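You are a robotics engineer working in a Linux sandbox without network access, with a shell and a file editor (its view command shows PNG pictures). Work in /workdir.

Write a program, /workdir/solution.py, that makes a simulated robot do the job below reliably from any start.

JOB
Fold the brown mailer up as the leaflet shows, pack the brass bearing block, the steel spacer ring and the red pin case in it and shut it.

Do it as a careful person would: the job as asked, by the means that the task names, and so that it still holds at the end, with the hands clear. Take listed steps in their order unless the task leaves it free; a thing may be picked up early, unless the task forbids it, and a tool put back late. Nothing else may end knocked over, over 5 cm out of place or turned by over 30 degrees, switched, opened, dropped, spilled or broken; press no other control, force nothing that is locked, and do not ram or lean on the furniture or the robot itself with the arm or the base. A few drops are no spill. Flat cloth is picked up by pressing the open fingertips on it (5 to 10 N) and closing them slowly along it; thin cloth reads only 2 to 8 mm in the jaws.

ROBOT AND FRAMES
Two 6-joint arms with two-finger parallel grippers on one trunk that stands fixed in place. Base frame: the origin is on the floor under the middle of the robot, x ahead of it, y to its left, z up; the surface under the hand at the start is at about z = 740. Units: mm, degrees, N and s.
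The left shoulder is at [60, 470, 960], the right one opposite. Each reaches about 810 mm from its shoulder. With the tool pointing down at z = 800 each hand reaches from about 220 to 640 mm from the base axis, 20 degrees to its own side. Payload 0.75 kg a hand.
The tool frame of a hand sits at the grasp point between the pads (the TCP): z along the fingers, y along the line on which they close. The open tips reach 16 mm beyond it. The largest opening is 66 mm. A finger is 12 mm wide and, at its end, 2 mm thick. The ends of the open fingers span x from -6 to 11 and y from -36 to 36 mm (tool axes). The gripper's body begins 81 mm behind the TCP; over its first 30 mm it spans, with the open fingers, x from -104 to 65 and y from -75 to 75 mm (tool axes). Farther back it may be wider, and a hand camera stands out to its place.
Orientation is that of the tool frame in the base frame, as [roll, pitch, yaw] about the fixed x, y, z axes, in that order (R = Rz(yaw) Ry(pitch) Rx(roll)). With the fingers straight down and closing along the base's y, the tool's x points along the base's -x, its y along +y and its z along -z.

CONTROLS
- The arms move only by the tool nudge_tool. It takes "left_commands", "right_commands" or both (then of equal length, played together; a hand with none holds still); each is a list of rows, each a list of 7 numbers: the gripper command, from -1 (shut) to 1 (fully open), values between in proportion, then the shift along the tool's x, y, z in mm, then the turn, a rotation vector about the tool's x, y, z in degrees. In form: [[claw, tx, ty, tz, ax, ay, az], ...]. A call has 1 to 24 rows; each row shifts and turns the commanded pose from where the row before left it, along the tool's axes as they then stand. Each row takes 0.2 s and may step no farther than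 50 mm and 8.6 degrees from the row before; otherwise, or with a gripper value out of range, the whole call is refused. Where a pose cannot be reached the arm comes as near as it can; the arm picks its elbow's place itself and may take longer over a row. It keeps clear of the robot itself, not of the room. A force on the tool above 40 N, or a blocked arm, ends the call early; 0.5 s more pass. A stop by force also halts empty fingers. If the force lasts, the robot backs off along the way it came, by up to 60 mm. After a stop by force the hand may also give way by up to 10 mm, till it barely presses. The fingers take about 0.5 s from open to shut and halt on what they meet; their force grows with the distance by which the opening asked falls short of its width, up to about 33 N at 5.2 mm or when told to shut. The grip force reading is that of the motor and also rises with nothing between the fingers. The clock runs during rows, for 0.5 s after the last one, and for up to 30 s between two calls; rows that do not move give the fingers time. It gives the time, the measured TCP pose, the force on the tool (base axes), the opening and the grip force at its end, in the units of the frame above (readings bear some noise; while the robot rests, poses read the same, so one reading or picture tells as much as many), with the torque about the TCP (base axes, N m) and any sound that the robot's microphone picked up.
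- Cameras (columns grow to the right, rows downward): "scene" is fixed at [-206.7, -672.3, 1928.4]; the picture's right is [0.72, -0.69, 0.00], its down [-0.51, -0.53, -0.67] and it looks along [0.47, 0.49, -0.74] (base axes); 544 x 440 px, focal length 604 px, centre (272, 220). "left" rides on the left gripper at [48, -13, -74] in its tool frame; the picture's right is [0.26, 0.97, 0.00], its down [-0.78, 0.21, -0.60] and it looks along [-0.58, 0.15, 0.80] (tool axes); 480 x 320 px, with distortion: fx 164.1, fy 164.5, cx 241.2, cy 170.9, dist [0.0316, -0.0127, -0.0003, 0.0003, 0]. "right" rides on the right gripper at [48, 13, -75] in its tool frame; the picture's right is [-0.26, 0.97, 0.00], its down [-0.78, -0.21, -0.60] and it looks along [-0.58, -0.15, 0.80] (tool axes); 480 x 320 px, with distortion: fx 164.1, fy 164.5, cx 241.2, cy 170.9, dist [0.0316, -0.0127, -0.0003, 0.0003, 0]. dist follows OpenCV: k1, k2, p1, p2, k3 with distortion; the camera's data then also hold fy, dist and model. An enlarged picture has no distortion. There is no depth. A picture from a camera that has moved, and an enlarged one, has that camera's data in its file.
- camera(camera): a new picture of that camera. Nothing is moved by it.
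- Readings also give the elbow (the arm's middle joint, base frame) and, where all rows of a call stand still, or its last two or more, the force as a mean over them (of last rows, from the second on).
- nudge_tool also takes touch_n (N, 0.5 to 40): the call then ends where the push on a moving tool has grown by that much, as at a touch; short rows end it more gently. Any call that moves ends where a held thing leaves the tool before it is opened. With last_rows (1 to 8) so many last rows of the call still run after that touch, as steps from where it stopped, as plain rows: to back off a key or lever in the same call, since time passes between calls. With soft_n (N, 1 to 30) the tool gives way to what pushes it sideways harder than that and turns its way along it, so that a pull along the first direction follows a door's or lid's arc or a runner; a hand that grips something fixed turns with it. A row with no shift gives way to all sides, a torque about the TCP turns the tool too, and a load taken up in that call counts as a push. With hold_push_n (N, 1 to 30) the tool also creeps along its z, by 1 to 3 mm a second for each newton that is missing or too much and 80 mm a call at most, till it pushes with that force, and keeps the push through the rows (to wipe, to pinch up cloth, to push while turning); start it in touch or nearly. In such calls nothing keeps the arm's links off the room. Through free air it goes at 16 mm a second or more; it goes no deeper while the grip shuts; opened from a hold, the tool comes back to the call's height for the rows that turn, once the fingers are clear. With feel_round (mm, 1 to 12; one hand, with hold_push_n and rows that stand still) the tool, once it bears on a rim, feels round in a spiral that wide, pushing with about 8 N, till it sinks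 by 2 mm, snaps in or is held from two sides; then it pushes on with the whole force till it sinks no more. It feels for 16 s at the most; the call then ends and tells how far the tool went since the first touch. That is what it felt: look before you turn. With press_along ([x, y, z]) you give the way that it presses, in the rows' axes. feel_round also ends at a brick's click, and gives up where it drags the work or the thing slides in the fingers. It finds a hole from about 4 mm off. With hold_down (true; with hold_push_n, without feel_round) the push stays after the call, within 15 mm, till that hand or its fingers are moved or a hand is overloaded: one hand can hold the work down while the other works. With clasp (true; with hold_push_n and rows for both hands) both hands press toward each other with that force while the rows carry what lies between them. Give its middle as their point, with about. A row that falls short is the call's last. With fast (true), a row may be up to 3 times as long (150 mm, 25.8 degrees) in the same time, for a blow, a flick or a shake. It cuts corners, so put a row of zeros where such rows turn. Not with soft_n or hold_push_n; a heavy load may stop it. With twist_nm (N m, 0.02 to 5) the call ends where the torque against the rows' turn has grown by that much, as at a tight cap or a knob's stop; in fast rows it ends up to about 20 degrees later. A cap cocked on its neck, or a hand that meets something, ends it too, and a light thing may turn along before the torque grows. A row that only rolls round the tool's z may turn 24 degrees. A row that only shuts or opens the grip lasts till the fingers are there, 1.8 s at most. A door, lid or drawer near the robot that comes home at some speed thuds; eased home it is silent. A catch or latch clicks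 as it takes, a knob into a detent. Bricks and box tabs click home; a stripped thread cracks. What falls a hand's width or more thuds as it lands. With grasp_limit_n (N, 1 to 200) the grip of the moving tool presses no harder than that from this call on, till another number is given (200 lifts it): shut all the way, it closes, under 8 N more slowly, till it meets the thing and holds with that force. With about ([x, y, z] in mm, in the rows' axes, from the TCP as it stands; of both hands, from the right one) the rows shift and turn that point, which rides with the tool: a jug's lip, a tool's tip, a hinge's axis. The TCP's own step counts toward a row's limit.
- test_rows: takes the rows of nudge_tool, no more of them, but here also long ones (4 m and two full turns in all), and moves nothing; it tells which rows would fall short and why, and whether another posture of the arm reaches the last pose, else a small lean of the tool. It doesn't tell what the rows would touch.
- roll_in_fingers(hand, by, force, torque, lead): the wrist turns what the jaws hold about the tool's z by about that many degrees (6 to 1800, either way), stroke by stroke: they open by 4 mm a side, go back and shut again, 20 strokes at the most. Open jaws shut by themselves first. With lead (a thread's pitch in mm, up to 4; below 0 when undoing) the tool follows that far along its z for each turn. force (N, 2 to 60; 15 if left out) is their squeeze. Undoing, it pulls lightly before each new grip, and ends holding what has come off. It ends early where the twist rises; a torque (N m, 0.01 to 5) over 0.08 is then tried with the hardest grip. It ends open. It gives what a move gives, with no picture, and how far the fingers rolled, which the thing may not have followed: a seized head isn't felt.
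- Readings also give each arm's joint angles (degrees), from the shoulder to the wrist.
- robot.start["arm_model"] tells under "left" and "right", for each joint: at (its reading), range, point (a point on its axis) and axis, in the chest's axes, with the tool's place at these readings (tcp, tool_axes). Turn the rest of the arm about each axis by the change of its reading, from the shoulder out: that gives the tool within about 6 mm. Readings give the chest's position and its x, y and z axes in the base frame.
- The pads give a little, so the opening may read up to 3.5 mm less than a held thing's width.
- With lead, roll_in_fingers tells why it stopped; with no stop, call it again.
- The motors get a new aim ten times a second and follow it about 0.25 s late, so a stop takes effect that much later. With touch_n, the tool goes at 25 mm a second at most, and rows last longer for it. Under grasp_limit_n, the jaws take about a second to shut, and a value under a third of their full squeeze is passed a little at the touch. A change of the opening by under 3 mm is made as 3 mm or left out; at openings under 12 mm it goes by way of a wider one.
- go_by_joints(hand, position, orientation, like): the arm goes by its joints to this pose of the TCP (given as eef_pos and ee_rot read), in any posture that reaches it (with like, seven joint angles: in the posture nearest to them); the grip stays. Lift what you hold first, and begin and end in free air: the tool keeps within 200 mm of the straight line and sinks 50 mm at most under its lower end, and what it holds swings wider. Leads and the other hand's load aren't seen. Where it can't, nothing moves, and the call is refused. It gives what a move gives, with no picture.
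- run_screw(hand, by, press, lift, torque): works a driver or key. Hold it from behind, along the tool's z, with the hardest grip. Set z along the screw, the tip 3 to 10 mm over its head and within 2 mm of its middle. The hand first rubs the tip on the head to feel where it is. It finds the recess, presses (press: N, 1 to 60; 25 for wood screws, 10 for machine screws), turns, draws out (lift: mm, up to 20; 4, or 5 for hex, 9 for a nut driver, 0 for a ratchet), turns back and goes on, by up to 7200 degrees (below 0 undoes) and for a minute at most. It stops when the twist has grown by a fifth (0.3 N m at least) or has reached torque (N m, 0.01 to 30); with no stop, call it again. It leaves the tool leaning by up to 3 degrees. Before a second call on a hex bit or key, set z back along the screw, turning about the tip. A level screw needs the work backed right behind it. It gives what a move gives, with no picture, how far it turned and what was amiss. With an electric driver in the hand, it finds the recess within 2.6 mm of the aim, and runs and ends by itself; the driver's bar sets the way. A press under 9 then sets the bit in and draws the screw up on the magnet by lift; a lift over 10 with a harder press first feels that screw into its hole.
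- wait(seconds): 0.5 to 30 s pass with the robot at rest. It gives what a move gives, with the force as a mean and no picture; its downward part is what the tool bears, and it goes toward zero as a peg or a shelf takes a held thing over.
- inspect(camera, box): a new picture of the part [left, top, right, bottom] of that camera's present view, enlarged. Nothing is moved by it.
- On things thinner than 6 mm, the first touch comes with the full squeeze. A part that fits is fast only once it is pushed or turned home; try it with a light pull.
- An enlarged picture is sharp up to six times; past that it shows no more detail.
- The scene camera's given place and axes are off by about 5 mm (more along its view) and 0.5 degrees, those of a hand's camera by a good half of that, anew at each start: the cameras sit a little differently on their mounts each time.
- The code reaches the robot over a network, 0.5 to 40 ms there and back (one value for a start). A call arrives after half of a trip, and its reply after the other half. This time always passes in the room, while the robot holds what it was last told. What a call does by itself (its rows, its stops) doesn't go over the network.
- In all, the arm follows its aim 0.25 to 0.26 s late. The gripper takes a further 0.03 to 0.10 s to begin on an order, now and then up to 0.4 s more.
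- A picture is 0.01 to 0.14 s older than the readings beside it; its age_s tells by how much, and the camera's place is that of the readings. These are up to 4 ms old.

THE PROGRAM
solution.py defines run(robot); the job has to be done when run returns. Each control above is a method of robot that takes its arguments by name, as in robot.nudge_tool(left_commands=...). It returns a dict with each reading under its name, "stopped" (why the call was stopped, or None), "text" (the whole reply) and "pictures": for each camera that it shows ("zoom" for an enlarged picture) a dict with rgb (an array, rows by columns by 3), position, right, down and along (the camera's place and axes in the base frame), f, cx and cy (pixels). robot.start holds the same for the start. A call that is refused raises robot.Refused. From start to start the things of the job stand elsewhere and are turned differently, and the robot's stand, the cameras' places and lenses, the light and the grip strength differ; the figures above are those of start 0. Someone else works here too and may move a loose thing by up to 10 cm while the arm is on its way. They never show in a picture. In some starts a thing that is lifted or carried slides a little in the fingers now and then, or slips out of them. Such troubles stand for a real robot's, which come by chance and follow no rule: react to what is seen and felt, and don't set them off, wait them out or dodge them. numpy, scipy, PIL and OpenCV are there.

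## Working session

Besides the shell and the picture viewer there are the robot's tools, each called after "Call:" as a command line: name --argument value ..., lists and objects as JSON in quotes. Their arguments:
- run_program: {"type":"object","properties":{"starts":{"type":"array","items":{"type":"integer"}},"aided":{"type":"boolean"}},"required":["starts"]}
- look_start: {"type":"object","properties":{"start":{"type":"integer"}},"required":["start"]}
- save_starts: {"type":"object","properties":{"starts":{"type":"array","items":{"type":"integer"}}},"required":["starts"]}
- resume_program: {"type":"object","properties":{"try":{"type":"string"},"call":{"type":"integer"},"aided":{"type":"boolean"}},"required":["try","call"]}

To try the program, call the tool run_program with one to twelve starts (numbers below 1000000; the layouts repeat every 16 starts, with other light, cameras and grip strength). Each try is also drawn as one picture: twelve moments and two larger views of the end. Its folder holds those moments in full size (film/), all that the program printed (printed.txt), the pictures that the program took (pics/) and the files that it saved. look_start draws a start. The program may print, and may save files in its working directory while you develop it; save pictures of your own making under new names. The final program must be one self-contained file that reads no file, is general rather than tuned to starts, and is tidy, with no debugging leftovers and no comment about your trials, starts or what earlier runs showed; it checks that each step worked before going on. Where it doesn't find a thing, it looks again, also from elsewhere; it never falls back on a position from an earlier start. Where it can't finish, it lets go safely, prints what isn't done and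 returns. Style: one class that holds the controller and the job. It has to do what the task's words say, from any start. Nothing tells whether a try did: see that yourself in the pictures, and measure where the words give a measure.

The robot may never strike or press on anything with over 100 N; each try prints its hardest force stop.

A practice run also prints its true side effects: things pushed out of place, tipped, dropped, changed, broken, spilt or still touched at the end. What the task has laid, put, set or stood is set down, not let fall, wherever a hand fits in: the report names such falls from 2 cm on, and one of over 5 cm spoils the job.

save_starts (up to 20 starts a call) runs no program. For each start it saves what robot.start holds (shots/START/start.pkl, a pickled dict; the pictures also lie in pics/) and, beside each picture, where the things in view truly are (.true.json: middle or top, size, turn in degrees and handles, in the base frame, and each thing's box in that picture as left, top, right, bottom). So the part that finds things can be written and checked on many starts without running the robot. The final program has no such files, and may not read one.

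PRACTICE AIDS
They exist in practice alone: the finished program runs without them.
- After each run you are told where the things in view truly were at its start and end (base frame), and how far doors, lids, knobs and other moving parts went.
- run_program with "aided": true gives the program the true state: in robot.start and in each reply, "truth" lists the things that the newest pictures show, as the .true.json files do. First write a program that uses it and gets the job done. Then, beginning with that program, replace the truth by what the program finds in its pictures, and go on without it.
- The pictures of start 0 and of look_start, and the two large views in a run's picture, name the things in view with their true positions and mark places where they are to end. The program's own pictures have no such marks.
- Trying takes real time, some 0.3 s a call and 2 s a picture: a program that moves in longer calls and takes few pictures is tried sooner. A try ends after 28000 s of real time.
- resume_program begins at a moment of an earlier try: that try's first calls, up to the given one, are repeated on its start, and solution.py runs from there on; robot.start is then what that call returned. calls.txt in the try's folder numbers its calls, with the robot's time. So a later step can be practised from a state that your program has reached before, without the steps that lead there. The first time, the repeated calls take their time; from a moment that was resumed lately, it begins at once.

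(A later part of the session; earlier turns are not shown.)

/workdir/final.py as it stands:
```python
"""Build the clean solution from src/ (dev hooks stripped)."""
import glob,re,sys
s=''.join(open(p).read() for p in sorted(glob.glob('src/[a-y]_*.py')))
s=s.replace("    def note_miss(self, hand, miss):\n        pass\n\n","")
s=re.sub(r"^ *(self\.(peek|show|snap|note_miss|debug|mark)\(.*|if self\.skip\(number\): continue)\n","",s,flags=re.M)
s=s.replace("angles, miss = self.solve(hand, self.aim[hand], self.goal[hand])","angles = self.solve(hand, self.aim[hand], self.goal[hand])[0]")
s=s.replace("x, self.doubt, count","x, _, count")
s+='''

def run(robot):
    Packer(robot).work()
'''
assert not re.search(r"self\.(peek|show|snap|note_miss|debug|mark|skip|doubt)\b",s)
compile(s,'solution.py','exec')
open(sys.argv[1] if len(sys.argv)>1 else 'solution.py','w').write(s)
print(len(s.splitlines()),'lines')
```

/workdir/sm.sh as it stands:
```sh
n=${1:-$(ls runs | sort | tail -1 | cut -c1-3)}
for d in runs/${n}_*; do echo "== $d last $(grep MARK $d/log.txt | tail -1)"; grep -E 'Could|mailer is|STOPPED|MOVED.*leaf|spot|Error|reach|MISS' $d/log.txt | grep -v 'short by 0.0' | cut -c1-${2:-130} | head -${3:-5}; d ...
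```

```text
truly, parts that move: brown mailer left inner wall turns from 90 (shut) to 0 (open) degrees: 0 at the start, 0 to 109.2 on the way, 85.9 at the end; brown mailer left wall top turns from 90 (shut) to 0 (open) degrees: 0 at the start, 0 to 94.7 on the way, 93.5 at the end; brown mailer left outer wall turns from 90 (shut) to 0 (open) degrees: 0 at the start, 0 to 90.4 on the way, 89.6 at the end; brown mailer right back ear turns from 90 (shut) to 0 (open) degrees: 0 at the start, -1 to 138.8 on the way, 89.6 at the end; brown mailer back wall turns from 90 (shut) to 0 (open) degrees: -0 at the start, -0 to 94.2 on the way, 91 at the end; brown mailer right outer wall turns from 90 (shut) to 0 (open) degrees: -0 at the start, -0.3 to 90.4 on the way, 89.6 at the end; brown mailer left front ear turns from 90 (shut) to 0 (open) degrees: -0 at the start, -19.3 to 138.2 on the way, 89.6 at the end; brown mailer right wall top turns from 90 (shut) to 0 (open) degrees: 0 at the start, -0.1 to 98 on the way, 86 at the end

start 230: the program ran to its end; ended at 948 s after 635 calls; force stops 0; side effects: none; picture: runs/077_start230/film.png
truly, at the start (base frame, mm): brown mailer middle [290.0, 65.0, 741.0], turned -74.0 degrees; brass bearing block middle [598.0, -228.0, 748.0], turned -108.0 degrees; brown mailer inside top [294.0, 66.0, 743.0], turned -74.0 degrees; steel spacer ring middle [516.0, 303.0, 748.0], turned 52.0 degrees; red pin case middle [330.0, 385.0, 749.0], turned -169.0 degrees; brown mailer right outer wall middle [331.0, -75.0, 741.0], turned to -0.0 degrees (shut 90.0, open 0.0); brown mailer right wall top middle [342.0, -113.0, 741.0], turned to 0.0 degrees (shut 90.0, open 0.0); brown mailer right back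 ear middle [426.0, -37.0, 741.0], turned to 0.0 degrees (shut 90.0, open 0.0); brown mailer right inner wall middle [353.0, -151.0, 741.0], turned to 0.0 degrees (shut 90.0, open 0.0); brown mailer left back ear middle [350.0, 223.0, 741.0], turned to 0.0 degrees (shut 90.0, open 0.0); brown mailer right front ear middle [231.0, -94.0, 741.0], turned to -0.0 degrees (shut 90.0, open 0.0); brown mailer left outer wall middle [250.0, 204.0, 741.0], turned to 0.0 degrees (shut 90.0, open 0.0); brown mailer left wall top middle [239.0, 242.0, 741.0], turned to 0.0 degrees (shut 90.0, open 0.0); brown mailer left inner wall middle [228.0, 280.0, 741.0], turned to 0.0 degrees (shut 90.0, open 0.0); brown mailer left lid wing middle [452.0, 242.0, 741.0], turned to 0.0 degrees (shut 90.0, open 0.0); brown mailer back wall middle [389.0, 94.0, 741.0], turned to -0.0 degrees (shut 90.0, open 0.0)
truly, at the end (base frame, mm): brown mailer right wall top middle [441.0, -101.0, 815.0], turned to 88.0 degrees (shut 90.0, open 0.0); brown mailer left wall top middle [450.0, 110.0, 815.0], turned to 83.6 degrees (shut 90.0, open 0.0); brown mailer right outer wall middle [441.0, -104.0, 778.0], turned to 89.6 degrees (shut 90.0, open 0.0); brown mailer left outer wall middle [450.0, 113.0, 778.0], turned to 89.7 degrees (shut 90.0, open 0.0); brown mailer right lid wing middle [442.0, -93.0, 785.0], turned to 89.2 degrees (shut 90.0, open 0.0); brown mailer right inner wall middle [441.0, -97.0, 779.0], turned to 91.5 degrees (shut 90.0, open 0.0); brown mailer left lid wing middle [450.0, 102.0, 785.0], turned to 89.2 degrees (shut 90.0, open 0.0); brown mailer left inner wall middle [449.0, 106.0, 779.0], turned to 95.8 degrees (shut 90.0, open 0.0); brown mailer lid middle [445.0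, 5.0, 812.0], turned to 91.0 degrees (shut 90.0, open 0.0); brown mailer back wall middle [511.0, 2.0, 778.0], turned to 91.0 degrees (shut 90.0, open 0.0); brown mailer front wall middle [378.0, 7.0, 778.0], turned to 89.3 degrees (shut 90.0, open 0.0); brown mailer tuck flap middle [381.0, 7.0, 777.0], turned to 88.7 degrees (shut 90.0, open 0.0); leaflet middle [752.0, 49.0, 873.0], turned -91.0 degrees
truly, parts that move: brown mailer right outer wall turns from 90 (shut) to 0 (open) degrees: -0 at the start, -0 to 90.4 on the way, 89.6 at the end; brown mailer right wall top turns from 90 (shut) to 0 (open) degrees: 0 at the start, 0 to 97.5 on the way, 88 at the end; brown mailer right back ear turns from 90 (shut) to 0 (open) degrees: 0 at the start, -1.1 to 137.2 on the way, 89.6 at the end; brown mailer right inner wall turns from 90 (shut) to 0 (open) degrees: 0 at the start, 0 to 109.6 on the way, 91.5 at the end; brown mailer left back ear turns from 90 (shut) to 0 (open) degrees: 0 at the start, -7.8 to 132.4 on the way, 89.6 at the end; brown mailer right front ear turns from 90 (shut) to 0 (open) degrees: -0 at the start, -18.9 to 141.4 on the way, 89.6 at the end; brown mailer left outer wall turns from 90 (shut) to 0 (open) degrees: 0 at the start, 0 to 90.4 on the way, 89.7 at the end; brown mailer left wall top turns from 90 (shut) to 0 (open) degrees: 0 at the start, -0.1 to 98.2 on the way, 83.6 at the end

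start 231: the program ran to its end; ended at 936 s after 641 calls; force stops 1, the hardest at 40 N; side effects: none; picture: runs/077_start231/film.png
truly, at the start (base frame, mm): brown mailer middle [273.0, -67.0, 741.0], turned -94.0 degrees; brass bearing block middle [398.0, -409.0, 748.0], turned -21.0 degrees; brown mailer inside top [277.0, -67.0, 743.0], turned -94.0 degrees; steel spacer ring middle [375.0, 348.0, 748.0], turned 83.0 degrees; red pin case middle [524.0, 370.0, 749.0], turned -155.0 degrees; brown mailer right back ear middle [365.0, -208.0, 741.0], turned to 0.0 degrees (shut 90.0, open 0.0); brown mailer right lid wing middle [469.0, -204.0, 741.0], turned to 0.0 degrees (shut 90.0, open 0.0); brown mailer back wall middle [376.0, -73.0, 741.0], turned to -0.0 degrees (shut 90.0, open 0.0); brown mailer right outer wall middle [263.0, -211.0, 741.0], turned to -0.0 degrees (shut 90.0, open 0.0); brown mailer left inner wall middle [287.0, 157.0, 741.0], turned to 0.0 degrees (shut 90.0, open 0.0); brown mailer right wall top middle [261.0, -251.0, 741.0], turned to 0.0 degrees (shut 90.0, open 0.0); brown mailer left wall top middle [285.0, 118.0, 741.0], turned to 0.0 degrees (shut 90.0, open 0.0); brown mailer lid middle [477.0, -80.0, 741.0], turned to -0.0 degrees (shut 90.0, open 0.0); brown mailer left back ear middle [383.0, 61.0, 741.0], turned to 0.0 degrees (shut 90.0, open 0.0); brown mailer right inner wall middle [258.0, -290.0, 741.0], turned to 0.0 degrees (shut 90.0, open 0.0); brown mailer left outer wall middle [282.0, 78.0, 741.0], turned to 0.0 degrees (shut 90.0, open 0.0)
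truly, at the end (base frame, mm): brown mailer left wall top middle [453.0, 100.0, 815.0], turned to 89.9 degrees (shut 90.0, open 0.0); brown mailer right wall top middle [447.0, -110.0, 815.0], turned to 89.6 degrees (shut 90.0, open 0.0); brown mailer left outer wall middle [453.0, 104.0, 778.0], turned to 89.6 degrees (shut 90.0, open 0.0); brown mailer right outer wall middle [446.0, -113.0, 778.0], turned to 89.6 degrees (shut 90.0, open 0.0); brown mailer left inner wall middle [453.0, 97.0, 779.0], turned to 89.6 degrees (shut 90.0, open 0.0); brown mailer right lid wing middle [447.0, -102.0, 785.0], turned to 89.2 degrees (shut 90.0, open 0.0); brown mailer right inner wall middle [447.0, -106.0, 779.0], turned to 89.8 degrees (shut 90.0, open 0.0); brown mailer lid middle [450.0, -5.0, 812.0], turned to 91.0 degrees (shut 90.0, open 0.0); brown mailer tuck flap middle [386.0, -3.0, 777.0], turned to 88.7 degrees (shut 90.0, open 0.0); brown mailer front wall middle [383.0, -3.0, 778.0], turned to 89.3 degrees (shut 90.0, open 0.0); brown mailer back wall middle [516.0, -7.0, 778.0], turned to 91.0 degrees (shut 90.0, open 0.0); leaflet middle [750.0, -41.0, 873.0], turned -89.0 degrees
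truly, parts that move: brown mailer right back ear turns from 90 (shut) to 0 (open) degrees: 0 at the start, -1 to 134.9 on the way, 89.6 at the end; brown mailer right lid wing turns from 90 (shut) to 0 (open) degrees: 0 at the start, -0.3 to 116.1 on the way, 89.2 at the end; brown mailer back wall turns from 90 (shut) to 0 (open) degrees: -0 at the start, -0.2 to 140 on the way, 91 at the end; brown mailer right outer wall turns from 90 (shut) to 0 (open) degrees: -0 at the start, -0.2 to 90.4 on the way, 89.6 at the end; brown mailer left inner wall turns from 90 (shut) to 0 (open) degrees: 0 at the start, 0 to 111.9 on the way, 89.6 at the end; brown mailer right wall top turns from 90 (shut) to 0 (open) degrees: 0 at the start, 0 to 98.2 on the way, 89.6 at the end; brown mailer left wall top turns from 90 (shut) to 0 (open) degrees: 0 at the start, 0 to 98 on the way, 89.9 at the end; brown mailer lid turns from 90 (shut) to 0 (open) degrees: -0 at the start, -2.5 to 91 on the way, 91 at the end

start 232: the program ran to its end; ended at 927 s after 613 calls; force stops 0; side effects: none; picture: runs/077_start232/film.png
truly, at the start (base frame, mm): brown mailer middle [288.0, 120.0, 741.0], turned -124.0 degrees; brass bearing block middle [440.0, -244.0, 748.0], turned -80.0 degrees; brown mailer inside top [292.0, 117.0, 743.0], turned -124.0 degrees; steel spacer ring middle [519.0, 308.0, 748.0], turned -100.0 degrees; red pin case middle [529.0, 464.0, 749.0], turned -14.0 degrees; brown mailer right back ear middle [296.0, -49.0, 741.0], turned to 0.0 degrees (shut 90.0, open 0.0); brown mailer back wall middle [374.0, 62.0, 741.0], turned to -0.0 degrees (shut 90.0, open 0.0); brown mailer right lid wing middle [388.0, -99.0, 741.0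], turned to 0.0 degrees (shut 90.0, open 0.0); brown mailer lid middle [457.0, 5.0, 741.0], turned to -0.0 degrees (shut 90.0, open 0.0); brown mailer right outer wall middle [207.0, 0.0, 741.0], turned to -0.0 degrees (shut 90.0, open 0.0); brown mailer right wall top middle [184.0, -33.0, 741.0], turned to 0.0 degrees (shut 90.0, open 0.0); brown mailer left inner wall middle [414.0, 305.0, 741.0], turned to 0.0 degrees (shut 90.0, open 0.0); brown mailer right inner wall middle [162.0, -66.0, 741.0], turned to 0.0 degrees (shut 90.0, open 0.0); brown mailer left wall top middle [392.0, 272.0, 741.0], turned to 0.0 degrees (shut 90.0, open 0.0); brown mailer tuck flap middle [538.0, -50.0, 741.0], turned to -0.0 degrees (shut 90.0, open 0.0); brown mailer left front ear middle [280.0, 288.0, 741.0], turned to -0.0 degrees (shut 90.0, open 0.0)
truly, at the end (base frame, mm): brown mailer left wall top middle [452.0, 103.0, 814.0], turned to 93.5 degrees (shut 90.0, open 0.0); brown mailer right wall top middle [452.0, -107.0, 814.0], turned to 90.9 degrees (shut 90.0, open 0.0); brown mailer left outer wall middle [452.0, 107.0, 778.0], turned to 89.6 degrees (shut 90.0, open 0.0); brown mailer right outer wall middle [452.0, -110.0, 778.0], turned to 89.6 degrees (shut 90.0, open 0.0); brown mailer left lid wing middle [453.0, 96.0, 785.0], turned to 89.2 degrees (shut 90.0, open 0.0); brown mailer left inner wall middle [452.0, 100.0, 778.0], turned to 86.0 degrees (shut 90.0, open 0.0); brown mailer right lid wing middle [452.0, -99.0, 785.0], turned to 89.2 degrees (shut 90.0, open 0.0); brown mailer right inner wall middle [452.0, -103.0, 778.0], turned to 88.5 degrees (shut 90.0, open 0.0); brown mailer lid middle [452.0, -2.0, 812.0], turned to 91.0 degrees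 (shut 90.0, open 0.0); brown mailer front wall middle [385.0, -2.0, 778.0], turned to 89.3 degrees (shut 90.0, open 0.0); brown mailer tuck flap middle [388.0, -2.0, 777.0], turned to 88.7 degrees (shut 90.0, open 0.0); brown mailer back wall middle [518.0, -2.0, 778.0], turned to 91.0 degrees (shut 90.0, open 0.0); leaflet middle [747.0, 67.0, 873.0], turned -92.0 degrees
truly, parts that move: brown mailer right back ear turns from 90 (shut) to 0 (open) degrees: 0 at the start, -1.1 to 136.6 on the way, 89.6 at the end; brown mailer back wall turns from 90 (shut) to 0 (open) degrees: -0 at the start, -0 to 139.8 on the way, 91 at the end; brown mailer right lid wing turns from 90 (shut) to 0 (open) degrees: 0 at the start, -1.2 to 111.7 on the way, 89.2 at the end; brown mailer lid turns from 90 (shut) to 0 (open) degrees: -0 at the start, -2.1 to 91 on the way, 91 at the end; brown mailer right outer wall turns from 90 (shut) to 0 (open) degrees: -0 at the start, -0 to 90.4 on the way, 89.6 at the end; brown mailer right wall top turns from 90 (shut) to 0 (open) degrees: 0 at the start, 0 to 98.2 on the way, 90.9 at the end; brown mailer left inner wall turns from 90 (shut) to 0 (open) degrees: 0 at the start, 0 to 112 on the way, 86 at the end; brown mailer right inner wall turns from 90 (shut) to 0 (open) degrees: 0 at the start, 0 to 110.6 on the way, 88.5 at the end

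start 233: the program ran to its end; ended at 940 s after 636 calls; force stops 0; side effects: none; picture: runs/077_start233/film.png
truly, at the start (base frame, mm): brown mailer middle [239.0, 14.0, 741.0], turned -99.0 degrees; brass bearing block middle [422.0, -299.0, 748.0], turned -86.0 degrees; brown mailer inside top [243.0, 14.0, 743.0], turned -99.0 degrees; steel spacer ring middle [438.0, 245.0, 748.0], turned 109.0 degrees; red pin case middle [574.0, 275.0, 749.0], turned 143.0 degrees; brown mailer back wall middle [341.0, -1.0, 741.0], turned to -0.0 degrees (shut 90.0, open 0.0); brown mailer right back ear middle [320.0, -135.0, 741.0], turned to 0.0 degrees (shut 90.0, open 0.0); brown mailer right outer wall middle [218.0, -129.0, 741.0], turned to -0.0 degrees (shut 90.0, open 0.0); brown mailer left back ear middle [360.0, 132.0, 741.0], turned to 0.0 degrees (shut 90.0, open 0.0); brown mailer right wall top middle [212.0, -169.0, 741.0], turned to 0.0 degrees (shut 90.0, open 0.0); brown mailer left wall top middle [267.0, 197.0, 741.0], turned to 0.0 degrees (shut 90.0, open 0.0); brown mailer left inner wall middle [273.0, 236.0, 741.0], turned to 0.0 degrees (shut 90.0, open 0.0); brown mailer left outer wall middle [261.0, 157.0, 741.0], turned to 0.0 degrees (shut 90.0, open 0.0); brown mailer front wall middle [138.0, 29.0, 741.0], turned to 0.0 degrees (shut 90.0, open 0.0); brown mailer lid middle [441.0, -16.0, 741.0], turned to -0.0 degrees (shut 90.0, open 0.0); brown mailer right inner wall middle [206.0, -208.0, 741.0], turned to 0.0 degrees (shut 90.0, open 0.0)
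truly, at the end (base frame, mm): brown mailer left wall top middle [443.0, 101.0, 814.0], turned to 91.3 degrees (shut 90.0, open 0.0); brown mailer right wall top middle [443.0, -109.0, 815.0], turned to 87.1 degrees (shut 90.0, open 0.0); brown mailer left outer wall middle [443.0, 104.0, 778.0], turned to 89.6 degrees (shut 90.0, open 0.0); brown mailer right outer wall middle [443.0, -113.0, 778.0], turned to 89.6 degrees (shut 90.0, open 0.0); brown mailer left lid wing middle [443.0, 93.0, 785.0], turned to 89.2 degrees (shut 90.0, open 0.0); brown mailer left inner wall middle [443.0, 97.0, 778.0], turned to 88.1 degrees (shut 90.0, open 0.0); brown mailer right lid wing middle [444.0, -101.0, 785.0], turned to 89.2 degrees (shut 90.0, open 0.0); brown mailer right inner wall middle [443.0, -105.0, 779.0], turned to 92.4 degrees (shut 90.0, open 0.0); brown mailer lid middle [443.0, -4.0, 812.0], turned to 91.0 degrees (shut 90.0, open 0.0); brown mailer back wall middle [509.0, -4.0, 778.0], turned to 91.0 degrees (shut 90.0, open 0.0); brown mailer tuck flap middle [379.0, -4.0, 777.0], turned to 88.7 degrees (shut 90.0, open 0.0); brown mailer front wall middle [376.0, -4.0, 778.0], turned to 89.3 degrees (shut 90.0, open 0.0); leaflet middle [754.0, 93.0, 873.0], turned -90.0 degrees
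truly, parts that move: brown mailer back wall turns from 90 (shut) to 0 (open) degrees: -0 at the start, -0 to 140.1 on the way, 91 at the end; brown mailer right back ear turns from 90 (shut) to 0 (open) degrees: 0 at the start, -1 to 136.9 on the way, 89.6 at the end; brown mailer right outer wall turns from 90 (shut) to 0 (open) degrees: -0 at the start, -0.1 to 90.4 on the way, 89.6 at the end; brown mailer left back ear turns from 90 (shut) to 0 (open) degrees: 0 at the start, -8.4 to 135.2 on the way, 89.6 at the end; brown mailer right wall top turns from 90 (shut) to 0 (open) degrees: 0 at the start, 0 to 98.2 on the way, 87.1 at the end; brown mailer left wall top turns from 90 (shut) to 0 (open) degrees: 0 at the start, 0 to 98.2 on the way, 91.3 at the end; brown mailer left inner wall turns from 90 (shut) to 0 (open) degrees: 0 at the start, 0 to 110.6 on the way, 88.1 at the end; brown mailer left outer wall turns from 90 (shut) to 0 (open) degrees: 0 at the start, 0 to 90.4 on the way, 89.6 at the end

start 234: the program ran to its end; ended at 1015 s after 698 calls; force stops 0; side effects: none; picture: runs/077_start234/film.png
truly, at the start (base frame, mm): brown mailer middle [310.0, 34.0, 741.0], turned -126.0 degrees; brass bearing block middle [580.0, -323.0, 748.0], turned 9.0 degrees; brown mailer inside top [313.0, 32.0, 743.0], turned -126.0 degrees; steel spacer ring middle [387.0, 333.0, 748.0], turned 88.0 degrees; red pin case middle [594.0, 329.0, 749.0], turned -83.0 degrees; brown mailer right back ear middle [314.0, -135.0, 741.0], turned to 0.0 degrees (shut 90.0, open 0.0); brown mailer back wall middle [393.0, -26.0, 741.0], turned to -0.0 degrees (shut 90.0, open 0.0); brown mailer right lid wing middle [404.0, -187.0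, 741.0], turned to 0.0 degrees (shut 90.0, open 0.0); brown mailer right outer wall middle [225.0, -84.0, 741.0], turned to -0.0 degrees (shut 90.0, open 0.0); brown mailer lid middle [476.0, -85.0, 741.0], turned to -0.0 degrees (shut 90.0, open 0.0); brown mailer right wall top middle [202.0, -116.0, 741.0], turned to 0.0 degrees (shut 90.0, open 0.0); brown mailer left front ear middle [306.0, 203.0, 741.0], turned to -0.0 degrees (shut 90.0, open 0.0); brown mailer left wall top middle [417.0, 184.0, 741.0], turned to 0.0 degrees (shut 90.0, open 0.0); brown mailer right inner wall middle [179.0, -148.0, 741.0], turned to 0.0 degrees (shut 90.0, open 0.0); brown mailer left outer wall middle [394.0, 152.0, 741.0], turned to 0.0 degrees (shut 90.0, open 0.0); brown mailer left inner wall middle [440.0, 216.0, 741.0], turned to 0.0 degrees (shut 90.0, open 0.0)
truly, at the end (base frame, mm): brown mailer right wall top middle [452.0, -104.0, 815.0], turned to 85.8 degrees (shut 90.0, open 0.0); brown mailer left wall top middle [453.0, 106.0, 815.0], turned to 88.6 degrees (shut 90.0, open 0.0); brown mailer right outer wall middle [452.0, -107.0, 778.0], turned to 89.6 degrees (shut 90.0, open 0.0); brown mailer left outer wall middle [453.0, 110.0, 778.0], turned to 89.6 degrees (shut 90.0, open 0.0); brown mailer right lid wing middle [453.0, -96.0, 785.0], turned to 89.2 degrees (shut 90.0, open 0.0); brown mailer left lid wing middle [454.0, 98.0, 785.0], turned to 89.2 degrees (shut 90.0, open 0.0); brown mailer right inner wall middle [452.0, -100.0, 779.0], turned to 93.6 degrees (shut 90.0, open 0.0); brown mailer left inner wall middle [453.0, 102.0, 779.0], turned to 90.8 degrees (shut 90.0, open 0.0); brown mailer lid middle [453.0, 1.0, 812.0], turned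 to 91.0 degrees (shut 90.0, open 0.0); brown mailer back wall middle [518.0, 1.0, 778.0], turned to 91.0 degrees (shut 90.0, open 0.0); brown mailer front wall middle [386.0, 1.0, 778.0], turned to 89.3 degrees (shut 90.0, open 0.0); brown mailer tuck flap middle [389.0, 1.0, 777.0], turned to 88.7 degrees (shut 90.0, open 0.0); leaflet middle [798.0, -36.0, 873.0], turned -91.0 degrees
truly, parts that move: brown mailer right back ear turns from 90 (shut) to 0 (open) degrees: 0 at the start, -1 to 138.2 on the way, 89.6 at the end; brown mailer back wall turns from 90 (shut) to 0 (open) degrees: -0 at the start, -0 to 99.3 on the way, 91 at the end; brown mailer right lid wing turns from 90 (shut) to 0 (open) degrees: 0 at the start, -0.8 to 114.3 on the way, 89.2 at the end; brown mailer right outer wall turns from 90 (shut) to 0 (open) degrees: -0 at the start, -0.2 to 90.4 on the way, 89.6 at the end; brown mailer lid turns from 90 (shut) to 0 (open) degrees: -0 at the start, -2.3 to 91 on the way, 91 at the end; brown mailer right wall top turns from 90 (shut) to 0 (open) degrees: 0 at the start, -0.2 to 94.4 on the way, 85.8 at the end; brown mailer left front ear turns from 90 (shut) to 0 (open) degrees: -0 at the start, -5.6 to 133.9 on the way, 89.6 at the end; brown mailer left wall top turns from 90 (shut) to 0 (open) degrees: 0 at the start, 0 to 92.5 on the way, 88.6 at the end

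start 235: the program ran to its end; ended at 932 s after 641 calls; force stops 0; side effects: none; picture: runs/077_start235/film.png
truly, at the start (base frame, mm): brown mailer middle [305.0, 45.0, 741.0], turned -92.0 degrees; brass bearing block middle [540.0, -294.0, 748.0], turned -170.0 degrees; brown mailer inside top [309.0, 45.0, 743.0], turned -92.0 degrees; steel spacer ring middle [427.0, 271.0, 748.0], turned 80.0 degrees; red pin case middle [559.0, 289.0, 749.0], turned 139.0 degrees; brown mailer left inner wall middle [313.0, 269.0, 741.0], turned to 0.0 degrees (shut 90.0, open 0.0); brown mailer left back ear middle [411.0, 177.0, 741.0], turned to 0.0 degrees (shut 90.0, open 0.0); brown mailer right outer wall middle [300.0, -99.0, 741.0], turned to -0.0 degrees (shut 90.0, open 0.0); brown mailer right wall top middle [299.0, -139.0, 741.0], turned to 0.0 degrees (shut 90.0, open 0.0); brown mailer left wall top middle [311.0, 230.0, 741.0], turned to 0.0 degrees (shut 90.0, open 0.0); brown mailer right inner wall middle [298.0, -179.0, 741.0], turned to 0.0 degrees (shut 90.0, open 0.0); brown mailer right back ear middle [402.0, -93.0, 741.0], turned to 0.0 degrees (shut 90.0, open 0.0); brown mailer left lid wing middle [514.0, 163.0, 741.0], turned to 0.0 degrees (shut 90.0, open 0.0); brown mailer left outer wall middle [310.0, 190.0, 741.0], turned to 0.0 degrees (shut 90.0, open 0.0); brown mailer right front ear middle [199.0, -86.0, 741.0], turned to -0.0 degrees (shut 90.0, open 0.0); brown mailer right lid wing middle [506.0, -86.0, 741.0], turned to 0.0 degrees (shut 90.0, open 0.0)
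truly, at the end (base frame, mm): brown mailer right wall top middle [454.0, -97.0, 815.0], turned to 87.2 degrees (shut 90.0, open 0.0); brown mailer left wall top middle [450.0, 113.0, 815.0], turned to 86.5 degrees (shut 90.0, open 0.0); brown mailer right outer wall middle [454.0, -101.0, 778.0], turned to 89.6 degrees (shut 90.0, open 0.0); brown mailer left outer wall middle [450.0, 116.0, 778.0], turned to 89.6 degrees (shut 90.0, open 0.0); brown mailer right lid wing middle [454.0, -89.0, 785.0], turned to 89.2 degrees (shut 90.0, open 0.0); brown mailer left lid wing middle [450.0, 105.0, 785.0], turned to 89.2 degrees (shut 90.0, open 0.0); brown mailer right inner wall middle [454.0, -93.0, 779.0], turned to 92.2 degrees (shut 90.0, open 0.0); brown mailer left inner wall middle [450.0, 109.0, 779.0], turned to 92.9 degrees (shut 90.0, open 0.0); brown mailer lid middle [452.0, 8.0, 812.0], turned to 91.0 degrees (shut 90.0, open 0.0); brown mailer front wall middle [385.0, 7.0, 778.0], turned to 89.3 degrees (shut 90.0, open 0.0); brown mailer tuck flap middle [388.0, 7.0, 777.0], turned to 88.7 degrees (shut 90.0, open 0.0); brown mailer back wall middle [518.0, 9.0, 778.0], turned to 91.0 degrees (shut 90.0, open 0.0); leaflet middle [802.0, -53.0, 873.0], turned -91.0 degrees
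truly, parts that move: brown mailer left inner wall turns from 90 (shut) to 0 (open) degrees: 0 at the start, -0.2 to 112.6 on the way, 92.9 at the end; brown mailer left back ear turns from 90 (shut) to 0 (open) degrees: 0 at the start, -7.5 to 132.8 on the way, 89.6 at the end; brown mailer right outer wall turns from 90 (shut) to 0 (open) degrees: -0 at the start, -0 to 90.4 on the way, 89.6 at the end; brown mailer right wall top turns from 90 (shut) to 0 (open) degrees: 0 at the start, 0 to 95.2 on the way, 87.2 at the end; brown mailer left wall top turns from 90 (shut) to 0 (open) degrees: 0 at the start, -0.3 to 98.1 on the way, 86.5 at the end; brown mailer right inner wall turns from 90 (shut) to 0 (open) degrees: 0 at the start, 0 to 112.2 on the way, 92.2 at the end; brown mailer right back ear turns from 90 (shut) to 0 (open) degrees: 0 at the start, -1.1 to 135 on the way, 89.6 at the end; brown mailer left lid wing turns from 90 (shut) to 0 (open) degrees: 0 at the start, 0 to 115 on the way, 89.2 at the end
```

```bash
cd /workdir; for d in runs/077_*; do sed -n '/MARK 18/,$p' $d/log.txt | grep -E '^ *[0-9]+ (hold|tuck|press) ' | sed -E 's/^ *[0-9]+ (hold|tuck|press) +//; s/l\[[^]]*\] e\[ *([-0-9.]+) +[-0-9.]+ +([-0-9.]+) *\] f\[[^]]*\] g[0-9]+/e\1,\2/; s/r\[.*g0//; s/B9[01]//' | tr -s ' ' | tr '\n' '|' | cut -c1-240 | sed "s|^|${d#runs/077_start} |"; echo; done | grep .; bash sm.sh 077 170 6 | grep -v 'mailer is'
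```

```text
224  box(-4,-2,-1) lid45|e-7.9,2.9 box(-4,-2,-1) lid48 tk101|e6.8,4.4 box(-3,-2,-1) B89 lid61 tk116|e6.8,7.9 box(-3,-2,-1) lid69 tk103|e4.2,6.1 box(-3,-2,-1) lid85 tk95|e-0.7,-3. box(-3,-2,-1) lid91 tk89|
225  box(4,-2,-0) lid42|e-4.3,1.1 box(4,-2,-0) lid45 tk107|e9.4,8.2 box(3,-2,-0) lid57 tk121|e6.,7.3 box(3,-2,-0) lid70 tk103 rI97|e5.9,4.1 box(3,-2,-0) lid86 tk94|e2.1,-3.5 box(2,-1,-0) lid91 tk89|
226  box(-1,-0,-1) lid42|e-5.8,0.6 box(-1,-0,-1) lid46 tk107|e8.4,7.1 box(-1,-0,-0) lid57 tk121|e7.7,5.8 box(-1,-0,-0) lid70 tk103|e6.9,3.5 box(-1,-0,-0) lid86 tk94|e3.5,-3. box(-1,-0,-0) lid91 tk89|
227  box(1,8,1) lid43|e-6.3,2.2 box(1,7,1) tk105|e9.2,5.7 box(-0,7,1) lid58 tk121|e7.1,5.4 box(-0,7,1) lid70 tk103|e7.7,5.1 box(-0,7,1) lid85 tk94|e2.7,-3.4 box(-1,8,1) lid91 tk89|
228  box(3,5,-0) lid43|e-6.3,1.3 box(2,5,-0) lid45 tk104|e7.4,3.1 box(1,6,-1) lid60 tk118|e6.2,4.6 box(1,6,-1) lid71 tk103|e5.1,3.6 box(1,6,-1) lid85 tk94|e2.,-3. box(1,6,-1) F89 lid91 tk89|
229  box(-2,-1,-0) lid43|e-0.6,0.1 box(-2,-2,-0) lid46 tk110|e7.9,3.1 box(-2,-2,-0) lid59 tk121|e8.3,4. box(-2,-2,-0) lid71 tk103|e7.2,3.5 box(-2,-2,-0) lid86 tk93|e3.1,-3.8 box(-2,-1,-0) lid91 tk89|
230  box(3,2,1) lid42|e-3.,0.6 box(3,2,1) lid45 tk106|e9.7,8.8 box(-2,2,1) lid57 tk120|e7.5,5.4 box(-2,1,1) lid71 tk103|e5.8,2.9 box(-2,1,1) lid86 tk93|e2.7,-2.7 box(-2,2,1) lid91 tk89|
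231  box(5,-2,-1) lid42|e-1.2,2.7 box(5,-2,-1) lid45 tk110|e12.2,7.4 box(5,-2,-1) lid55 tk123|e9.6,6.7 box(5,-2,-1) lid69 tk104|e8.9,4.7 box(5,-2,-1) lid85 tk94|e2.8,-3.7 box(5,-2,-1) lid91 tk89|
232  box(-5,-3,0) lid42|e-1.8,0.1 box(-5,-3,0) lid46 tk110|e6.7,3.7 box(-6,-3,0) lid58 tk120|e6.3,2.5 box(-6,-3,0) lid71 tk103|e6.7,1.8 box(-6,-3,0) lid86 tk93|e3.9,-4.5 box(-6,-3,0) lid91 tk89|
233  box(-7,-2,-0) lid42|e-4.9,4.2 box(-7,-2,-0) lid44 tk106|e10.5,9.9 box(-8,-2,-0) lid55 tk123|e8.4,9.2 box(-8,-2,-0) lid68 tk104|e6.8,6.3 box(-8,-2,-0) lid85 tk95|e3.,-2.2 box(-8,-2,-0) lid91 tk89|
234  box(4,4,1) lid42|e-2.8,1.8 box(4,4,1) lid43 tk107|e10.3,8.2 box(2,4,1) lid56 tk121|e8.1,5.5 box(2,4,1) lid70 tk103|e9.9,4.4 box(2,4,1) lid85 tk95|e4.7,-4.2 box(2,4,1) lid91 tk89|
235  box(-1,5,1) lid43|e-7.1,1. box(-1,5,1) lid46 tk103 rT86 rI94|e8.2,8.4 box(0,5,0) lid57 tk119|e3.,3.4 box(0,5,0) lid73 tk102 rT88 rI92|e3.5,3.7 box(0,5,0) lid86 tk93|e0.2,-3.4 box(0,5,0) lid91 tk89|
== runs/077_start224 last MARK 19 658 t 983.7
 36 down      r[480 -323  5] e[-0.6 -1.8 -0.2] f[1 0 3] g66 box(-2,-3,-0)  MISS14
   MOVED 414 leafl [798.0, 75.0, 873.0] [804.0, 73.0, 873.0] -90.0 0
   spot 469 red p False [456.4  53.5  -0.1] [455.0, 56.0, 752.0] 0.0 0
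Could not put the wings in: the lid panel stands at 28 degrees
== runs/077_start225 last MARK 19 636 t 957.6
STOPPED stopped in row 14 (right hand): the held thing left the tool; the commanded pose is now the measured one
   MOVED 562 leafl [749.0, -100.0, 873.0] [752.0, -103.0, 873.0] -90.0 0
== runs/077_start226 last MARK 19 657 t 980.7
== runs/077_start227 last MARK 19 653 t 955.9
   spot 23 red p True [662.8 301.  142. ] [658.0, 313.0, 749.0] 143.0 0
   spot 77 red p True [662.8 303.2 142. ] [658.0, 313.0, 749.0] 143.0 0
   spot 80 red p True [662.8 303.2 142. ] [658.0, 313.0, 749.0] 143.0 0
   spot 480 red p False [457.3  54.1   1.3] [452.0, 61.0, 752.0] 2.0 0
   spot 491 red p False [457.3  54.1   1.3] [452.0, 61.0, 752.0] 2.0 0
   spot 497 red p False [457.3  54.1   1.3] [452.0, 61.0, 752.0] 2.0 0
== runs/077_start228 last MARK 19 643 t 951.3
   MOVED 603 leafl [743.0, -27.0, 873.0] [749.0, -31.0, 873.0] -91.0 0
== runs/077_start229 last MARK 19 632 t 932.1
== runs/077_start230 last MARK 19 634 t 948.3
   MOVED 594 leafl [749.0, 50.0, 873.0] [752.0, 49.0, 873.0] -91.0 0
== runs/077_start231 last MARK 19 640 t 935.9
STOPPED stopped in row 6 (right hand): the force on the tool passed its limit at 40 N (the readings are from after the stop); the commanded pose is now the me
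Could not fold the right side wall: a move was stopped: stopped in row 6 (right hand): the force on the tool passed its limit at 40 N (the readings are from after the sto
   MOVED 601 leafl [744.0, -38.0, 873.0] [750.0, -41.0, 873.0] -89.0 0
== runs/077_start232 last MARK 19 612 t 927.2
   MOVED 569 leafl [742.0, 69.0, 873.0] [747.0, 67.0, 873.0] -92.0 0
STOPPED stopped in row 7 (left hand): the held thing left the tool; the commanded pose is now the measured one
== runs/077_start233 last MARK 19 635 t 940.1
   spot 23 brass True [ 432.2 -295.    94. ] [422.0, -299.0, 748.0] -86.0 0
   spot 499 brass True [ 472.5 -437.5   39. ] [463.0, -439.0, 748.0] -141.0 0
   MOVED 595 leafl [749.0, 94.0, 873.0] [754.0, 93.0, 873.0] -90.0 0
== runs/077_start234 last MARK 19 697 t 1015.5
   spot 32 steel False [388.2 329.2   0. ] [472.0, 302.0, 748.0] 83.0 0
STOPPED stopped in row 20 (left hand): the held thing left the tool; the commanded pose is now the measured one
Could not pack the steel spacer ring: a move was stopped: stopped in row 20 (left hand): the held thing left the tool; the commanded pose is now the measured one
== runs/077_start235 last MARK 19 640 t 932.0
   MOVED 600 leafl [799.0, -50.0, 873.0] [802.0, -53.0, 873.0] -91.0 0
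```

```bash
cd /workdir; cp -r src src_ok11; for d in runs/077_*; do echo "== $d $(grep -m1 -o 'leaflet[^;]*' $d/printed.txt)"; grep -E 'NEAR|MOVED.*leafl|MARK' $d/log.txt | awk '/MARK/{m=$2} /NEAR|leafl/{print "  after mark " m ":" $0}' | cut -c1-150; done 2>&1 | head -90
```

```text
== runs/077_start224 
  after mark 2:   NEAR -24 l 62 ['_run_code', 'set_aside', 'pick']
  after mark 11:   MOVED 414 leafl [798.0, 75.0, 873.0] [804.0, 73.0, 873.0] -90.0 0
== runs/077_start225 
  after mark 16:   MOVED 562 leafl [749.0, -100.0, 873.0] [752.0, -103.0, 873.0] -90.0 0
== runs/077_start226 
== runs/077_start227 
  after mark 2:   NEAR 2 l 85 ['_run_code', 'set_aside', 'pick']
== runs/077_start228 
  after mark 17:   MOVED 603 leafl [743.0, -27.0, 873.0] [749.0, -31.0, 873.0] -91.0 0
== runs/077_start229 
== runs/077_start230 
  after mark 1:   NEAR 14 r 61 ['_run_code', 'set_aside', 'pick']
  after mark 17:   MOVED 594 leafl [749.0, 50.0, 873.0] [752.0, 49.0, 873.0] -91.0 0
== runs/077_start231 
  after mark 17:   MOVED 601 leafl [744.0, -38.0, 873.0] [750.0, -41.0, 873.0] -89.0 0
== runs/077_start232 
  after mark 17:   MOVED 569 leafl [742.0, 69.0, 873.0] [747.0, 67.0, 873.0] -92.0 0
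== runs/077_start233 
  after mark 17:   MOVED 595 leafl [749.0, 94.0, 873.0] [754.0, 93.0, 873.0] -90.0 0
== runs/077_start234 
== runs/077_start235 
  after mark 17:   MOVED 600 leafl [799.0, -50.0, 873.0] [802.0, -53.0, 873.0] -91.0 0
```

```bash
cd /workdir; sed -n '/MARK 9 /,/MARK 10 /p' runs/077_start231/log.txt | cut -c1-230; echo; sed -n '/MARK 17 /,/MARK 18 /p' runs/077_start224/log.txt | cut -c1-230
```

```text
MARK 9 327 t 513.2
335 clamp     l[-66 53 56] e[-1.6 0.7 0.6] f[-4 0 14] g3 box(3,-1,-2) F90 B91 lid1
340 fit 0.00 x 450(-3) y 1(+2) yaw -1(+1)
342 tipped    l[-55 49 77] e[0. -0.6 1.5] f[-10  7  1] g2 r[-9 -267  54] e[0. -0.9 -2.8] f[2 -1 2] g66 box(6,-3,1) tilt10 
STOPPED stopped in row 6 (right hand): the force on the tool passed its limit at 40 N (the readings are from after the stop); the commanded pose is now the me
Could not fold the right side wall: a move was stopped: stopped in row 6 (right hand): the force on the tool passed its limit at 40 N (the readings are from after the stop); the commanded pose is now the measured one
TROUBLE 10 @ ['fold_side:1198', 'raise_side:1119', 'move:303']
344 all       l[-55 49 78] e[0. 0. 0.] f[1 0 0] g2 r[-9 -236  30] e[0. 0. 0.] f[-1 1 1] g66 box(6,-2,1) tilt10 F91 B91 lfe90 lbe90 lw14 lO90 lT80 lI100 rfe81 rbe78
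359 fit 0.00 x 450(-3) y 2(+3) yaw 1(+1) F 93(+2) B 91(+0) lid 1(-0) lw 14(-0) rfe 85(+4~6) rbe 83(+5~6)
367 clamp     l[-65 54 51] e[-0.3 1.7 -4. ] f[-2 1 12] g2 box(6,-2,0) 
372 fit 0.00 x 453(-3) y 0(+2) yaw 1(+1)
374 tipped    l[-57 53 75] e[-0.6 0.5 -1.2] f[-10  8  1] g2 r[-20 -264  56] e[-0. -0.6 -0.6] f[1 -1 2] g66 box(3,-4,-1) tilt10 
377 lowered   l[-67 55 51] e[-0.5 2.4 -4.4] f[5 -3 13] g2 r[-14 -223  31] e[0.4 -0.3 -0.5] f[-7 -2 4] g66 box(3,-2,-1) rO4 rT2 rI2
378 scoop     r[-13 -207  30] e[0.8 -1.5 -1.4] f[-7 -3 3] g66 box(3,-2,-1) rO6 rT4 rI3
379 up        r[-12 -74 144] e[3.7 -4.4 -0.7] f[-8 -7 2] g66 box(3,-2,-1) rfe90 rbe90 rO90 rT11 rI9
383 fit 0.09 x 453(-3) y 1(+3) yaw 1(+1) rO 48(+2) rT 0(-1)
386 flat      r[-2 -116  81] e[6. -4.8 2.8] f[-5 -10  5] g66 box(3,-2,-1) B88 rT66 rI12
393 fit 0.05 x 460(+4) y 5(+3) yaw 1(+1)
401 rolled    r[-9 -103  35] e[1.7 3.1 5.2] f[-8 -9 5] g28 box(-4,-5,-1) rT98 rI64
403 squeezed  r[-8 -103  36] e[1.8 5. 9. ] f[-12 -14 10] g23 box(-4,-5,-1) rfe93 rbe93 rT84 rI82
405 back      r[-7 -107  34] e[3.2 -2.7 7.1] f[5 5 3] g9 box(-3,-4,-1) F89 rfe90 rbe90 rT73 rI107
   NOTE 406 heard click, click
407 sheared   r[-6 -111  32] e[4.3 1.8 5.1] f[-7 -12 13] g18 box(-3,-4,-1) rT80 rI100
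420 fit 0.00 x 455(-3) y 2(+3) yaw 0(+0) F 92(+3) B 88(-0) rO 90(+1)
MARK 10 421 t 640.4

MARK 17 570 t 870.9
576 wings     l[50 81 173] e[6.2 2.8 7.2] f[-9 5 3] g43 r[51 -85 169] e[7.2 -6.6 3.3] f[-7 -7 5] g43 box(-5,8,2) lid-1 lw132 rw96
578 down      l[-13 77 126] e[1.7 -0.6 3.6] f[1 2 4] g41 r[-7 -85 127] e[7.7 -6.8 4.5] f[3 -5 5] g43 box(-5,11,3) lid42 lw130
   MOVED 579 brass [469.0, -34.0, 751.0] [458.0, -26.0, 751.0] 2.0 0
   MOVED 579 steel [437.0, 18.0, 751.0] [427.0, 27.0, 751.0] -140.0 0
   MOVED 579 red p [467.0, 67.0, 752.0] [458.0, 76.0, 752.0] 0.0 0
580 down      l[-34 93 102] e[4.7 0.8 6.7] f[9 -2 -2] g41 r[-39 -94 93] e[0.4 -1. -1.8] f[9 2 -5] g43 box(-16,18,2) lid61 lw113 rw89
589 fit 0.00 x 447(+3) y 19(+1) yaw 2(+1) lid 28(+1) tk 47(-0) lw 83(-2) rw 86(+1~4)
Could not put the wings in: the lid panel stands at 28 degrees
TROUBLE 18 @ ['enter_wings:1476', 'require:824']
590 all       l[11 258 200] e[0. -1.1 0.3] f[8 -2 0] g66 r[-8 -298 199] e[-3.  2.7 -0.7] f[9 2 -1] g66 box(-3,-1,-1) F90 B91 lid27 tk47 lfe90 lbe90 lw85 lO90 lT92 lI87 rfe90 rbe90 rw85 rO90 rT93 rI87
600 fit 0.00 x 447(+3) y 19(+1) yaw 2(+1) F 93(+3) B 91(-0) lid 28(+1) tk 46(-1) lw 83(-2)
605 wings     l[9 81 148] e[3. 2.7 0.3] f[-5 6 4] g43 r[7 -80 146] e[1.3 -1.7 -1.1] f[-6 -5 5] g43 box(-3,-1,-1) lid30 lw119 rw118
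607 down      l[-14 79 120] e[2.8 1.4 -0.9] f[0 2 4] g43 r[-16 -78 122] e[0.9 -0.4 1.2] f[3 -1 4] g43 box(-3,-1,-1) lid48 rw116
609 down      l[-39 90 97] e[1. -2.3 3.6] f[8 -3 -3] g43 r[-40 -90 97] e[-0.1 2.3 2.8] f[10 4 -3] g43 box(-8,-2,-2) lid68 lw89 rw89
618 fit 0.00 x 443(+4) y 19(+2) yaw 1(+1) lid 46(+1) tk 45(-2~2) lw 85(-3) rw 87(-2~5)
MARK 18 619 t 937.8
```

```bash
cd /workdir && python3 final.py && wc solution.py && awk 'length>120' solution.py | head
```

```text
1577 lines
 1577  9888 83148 solution.py
```

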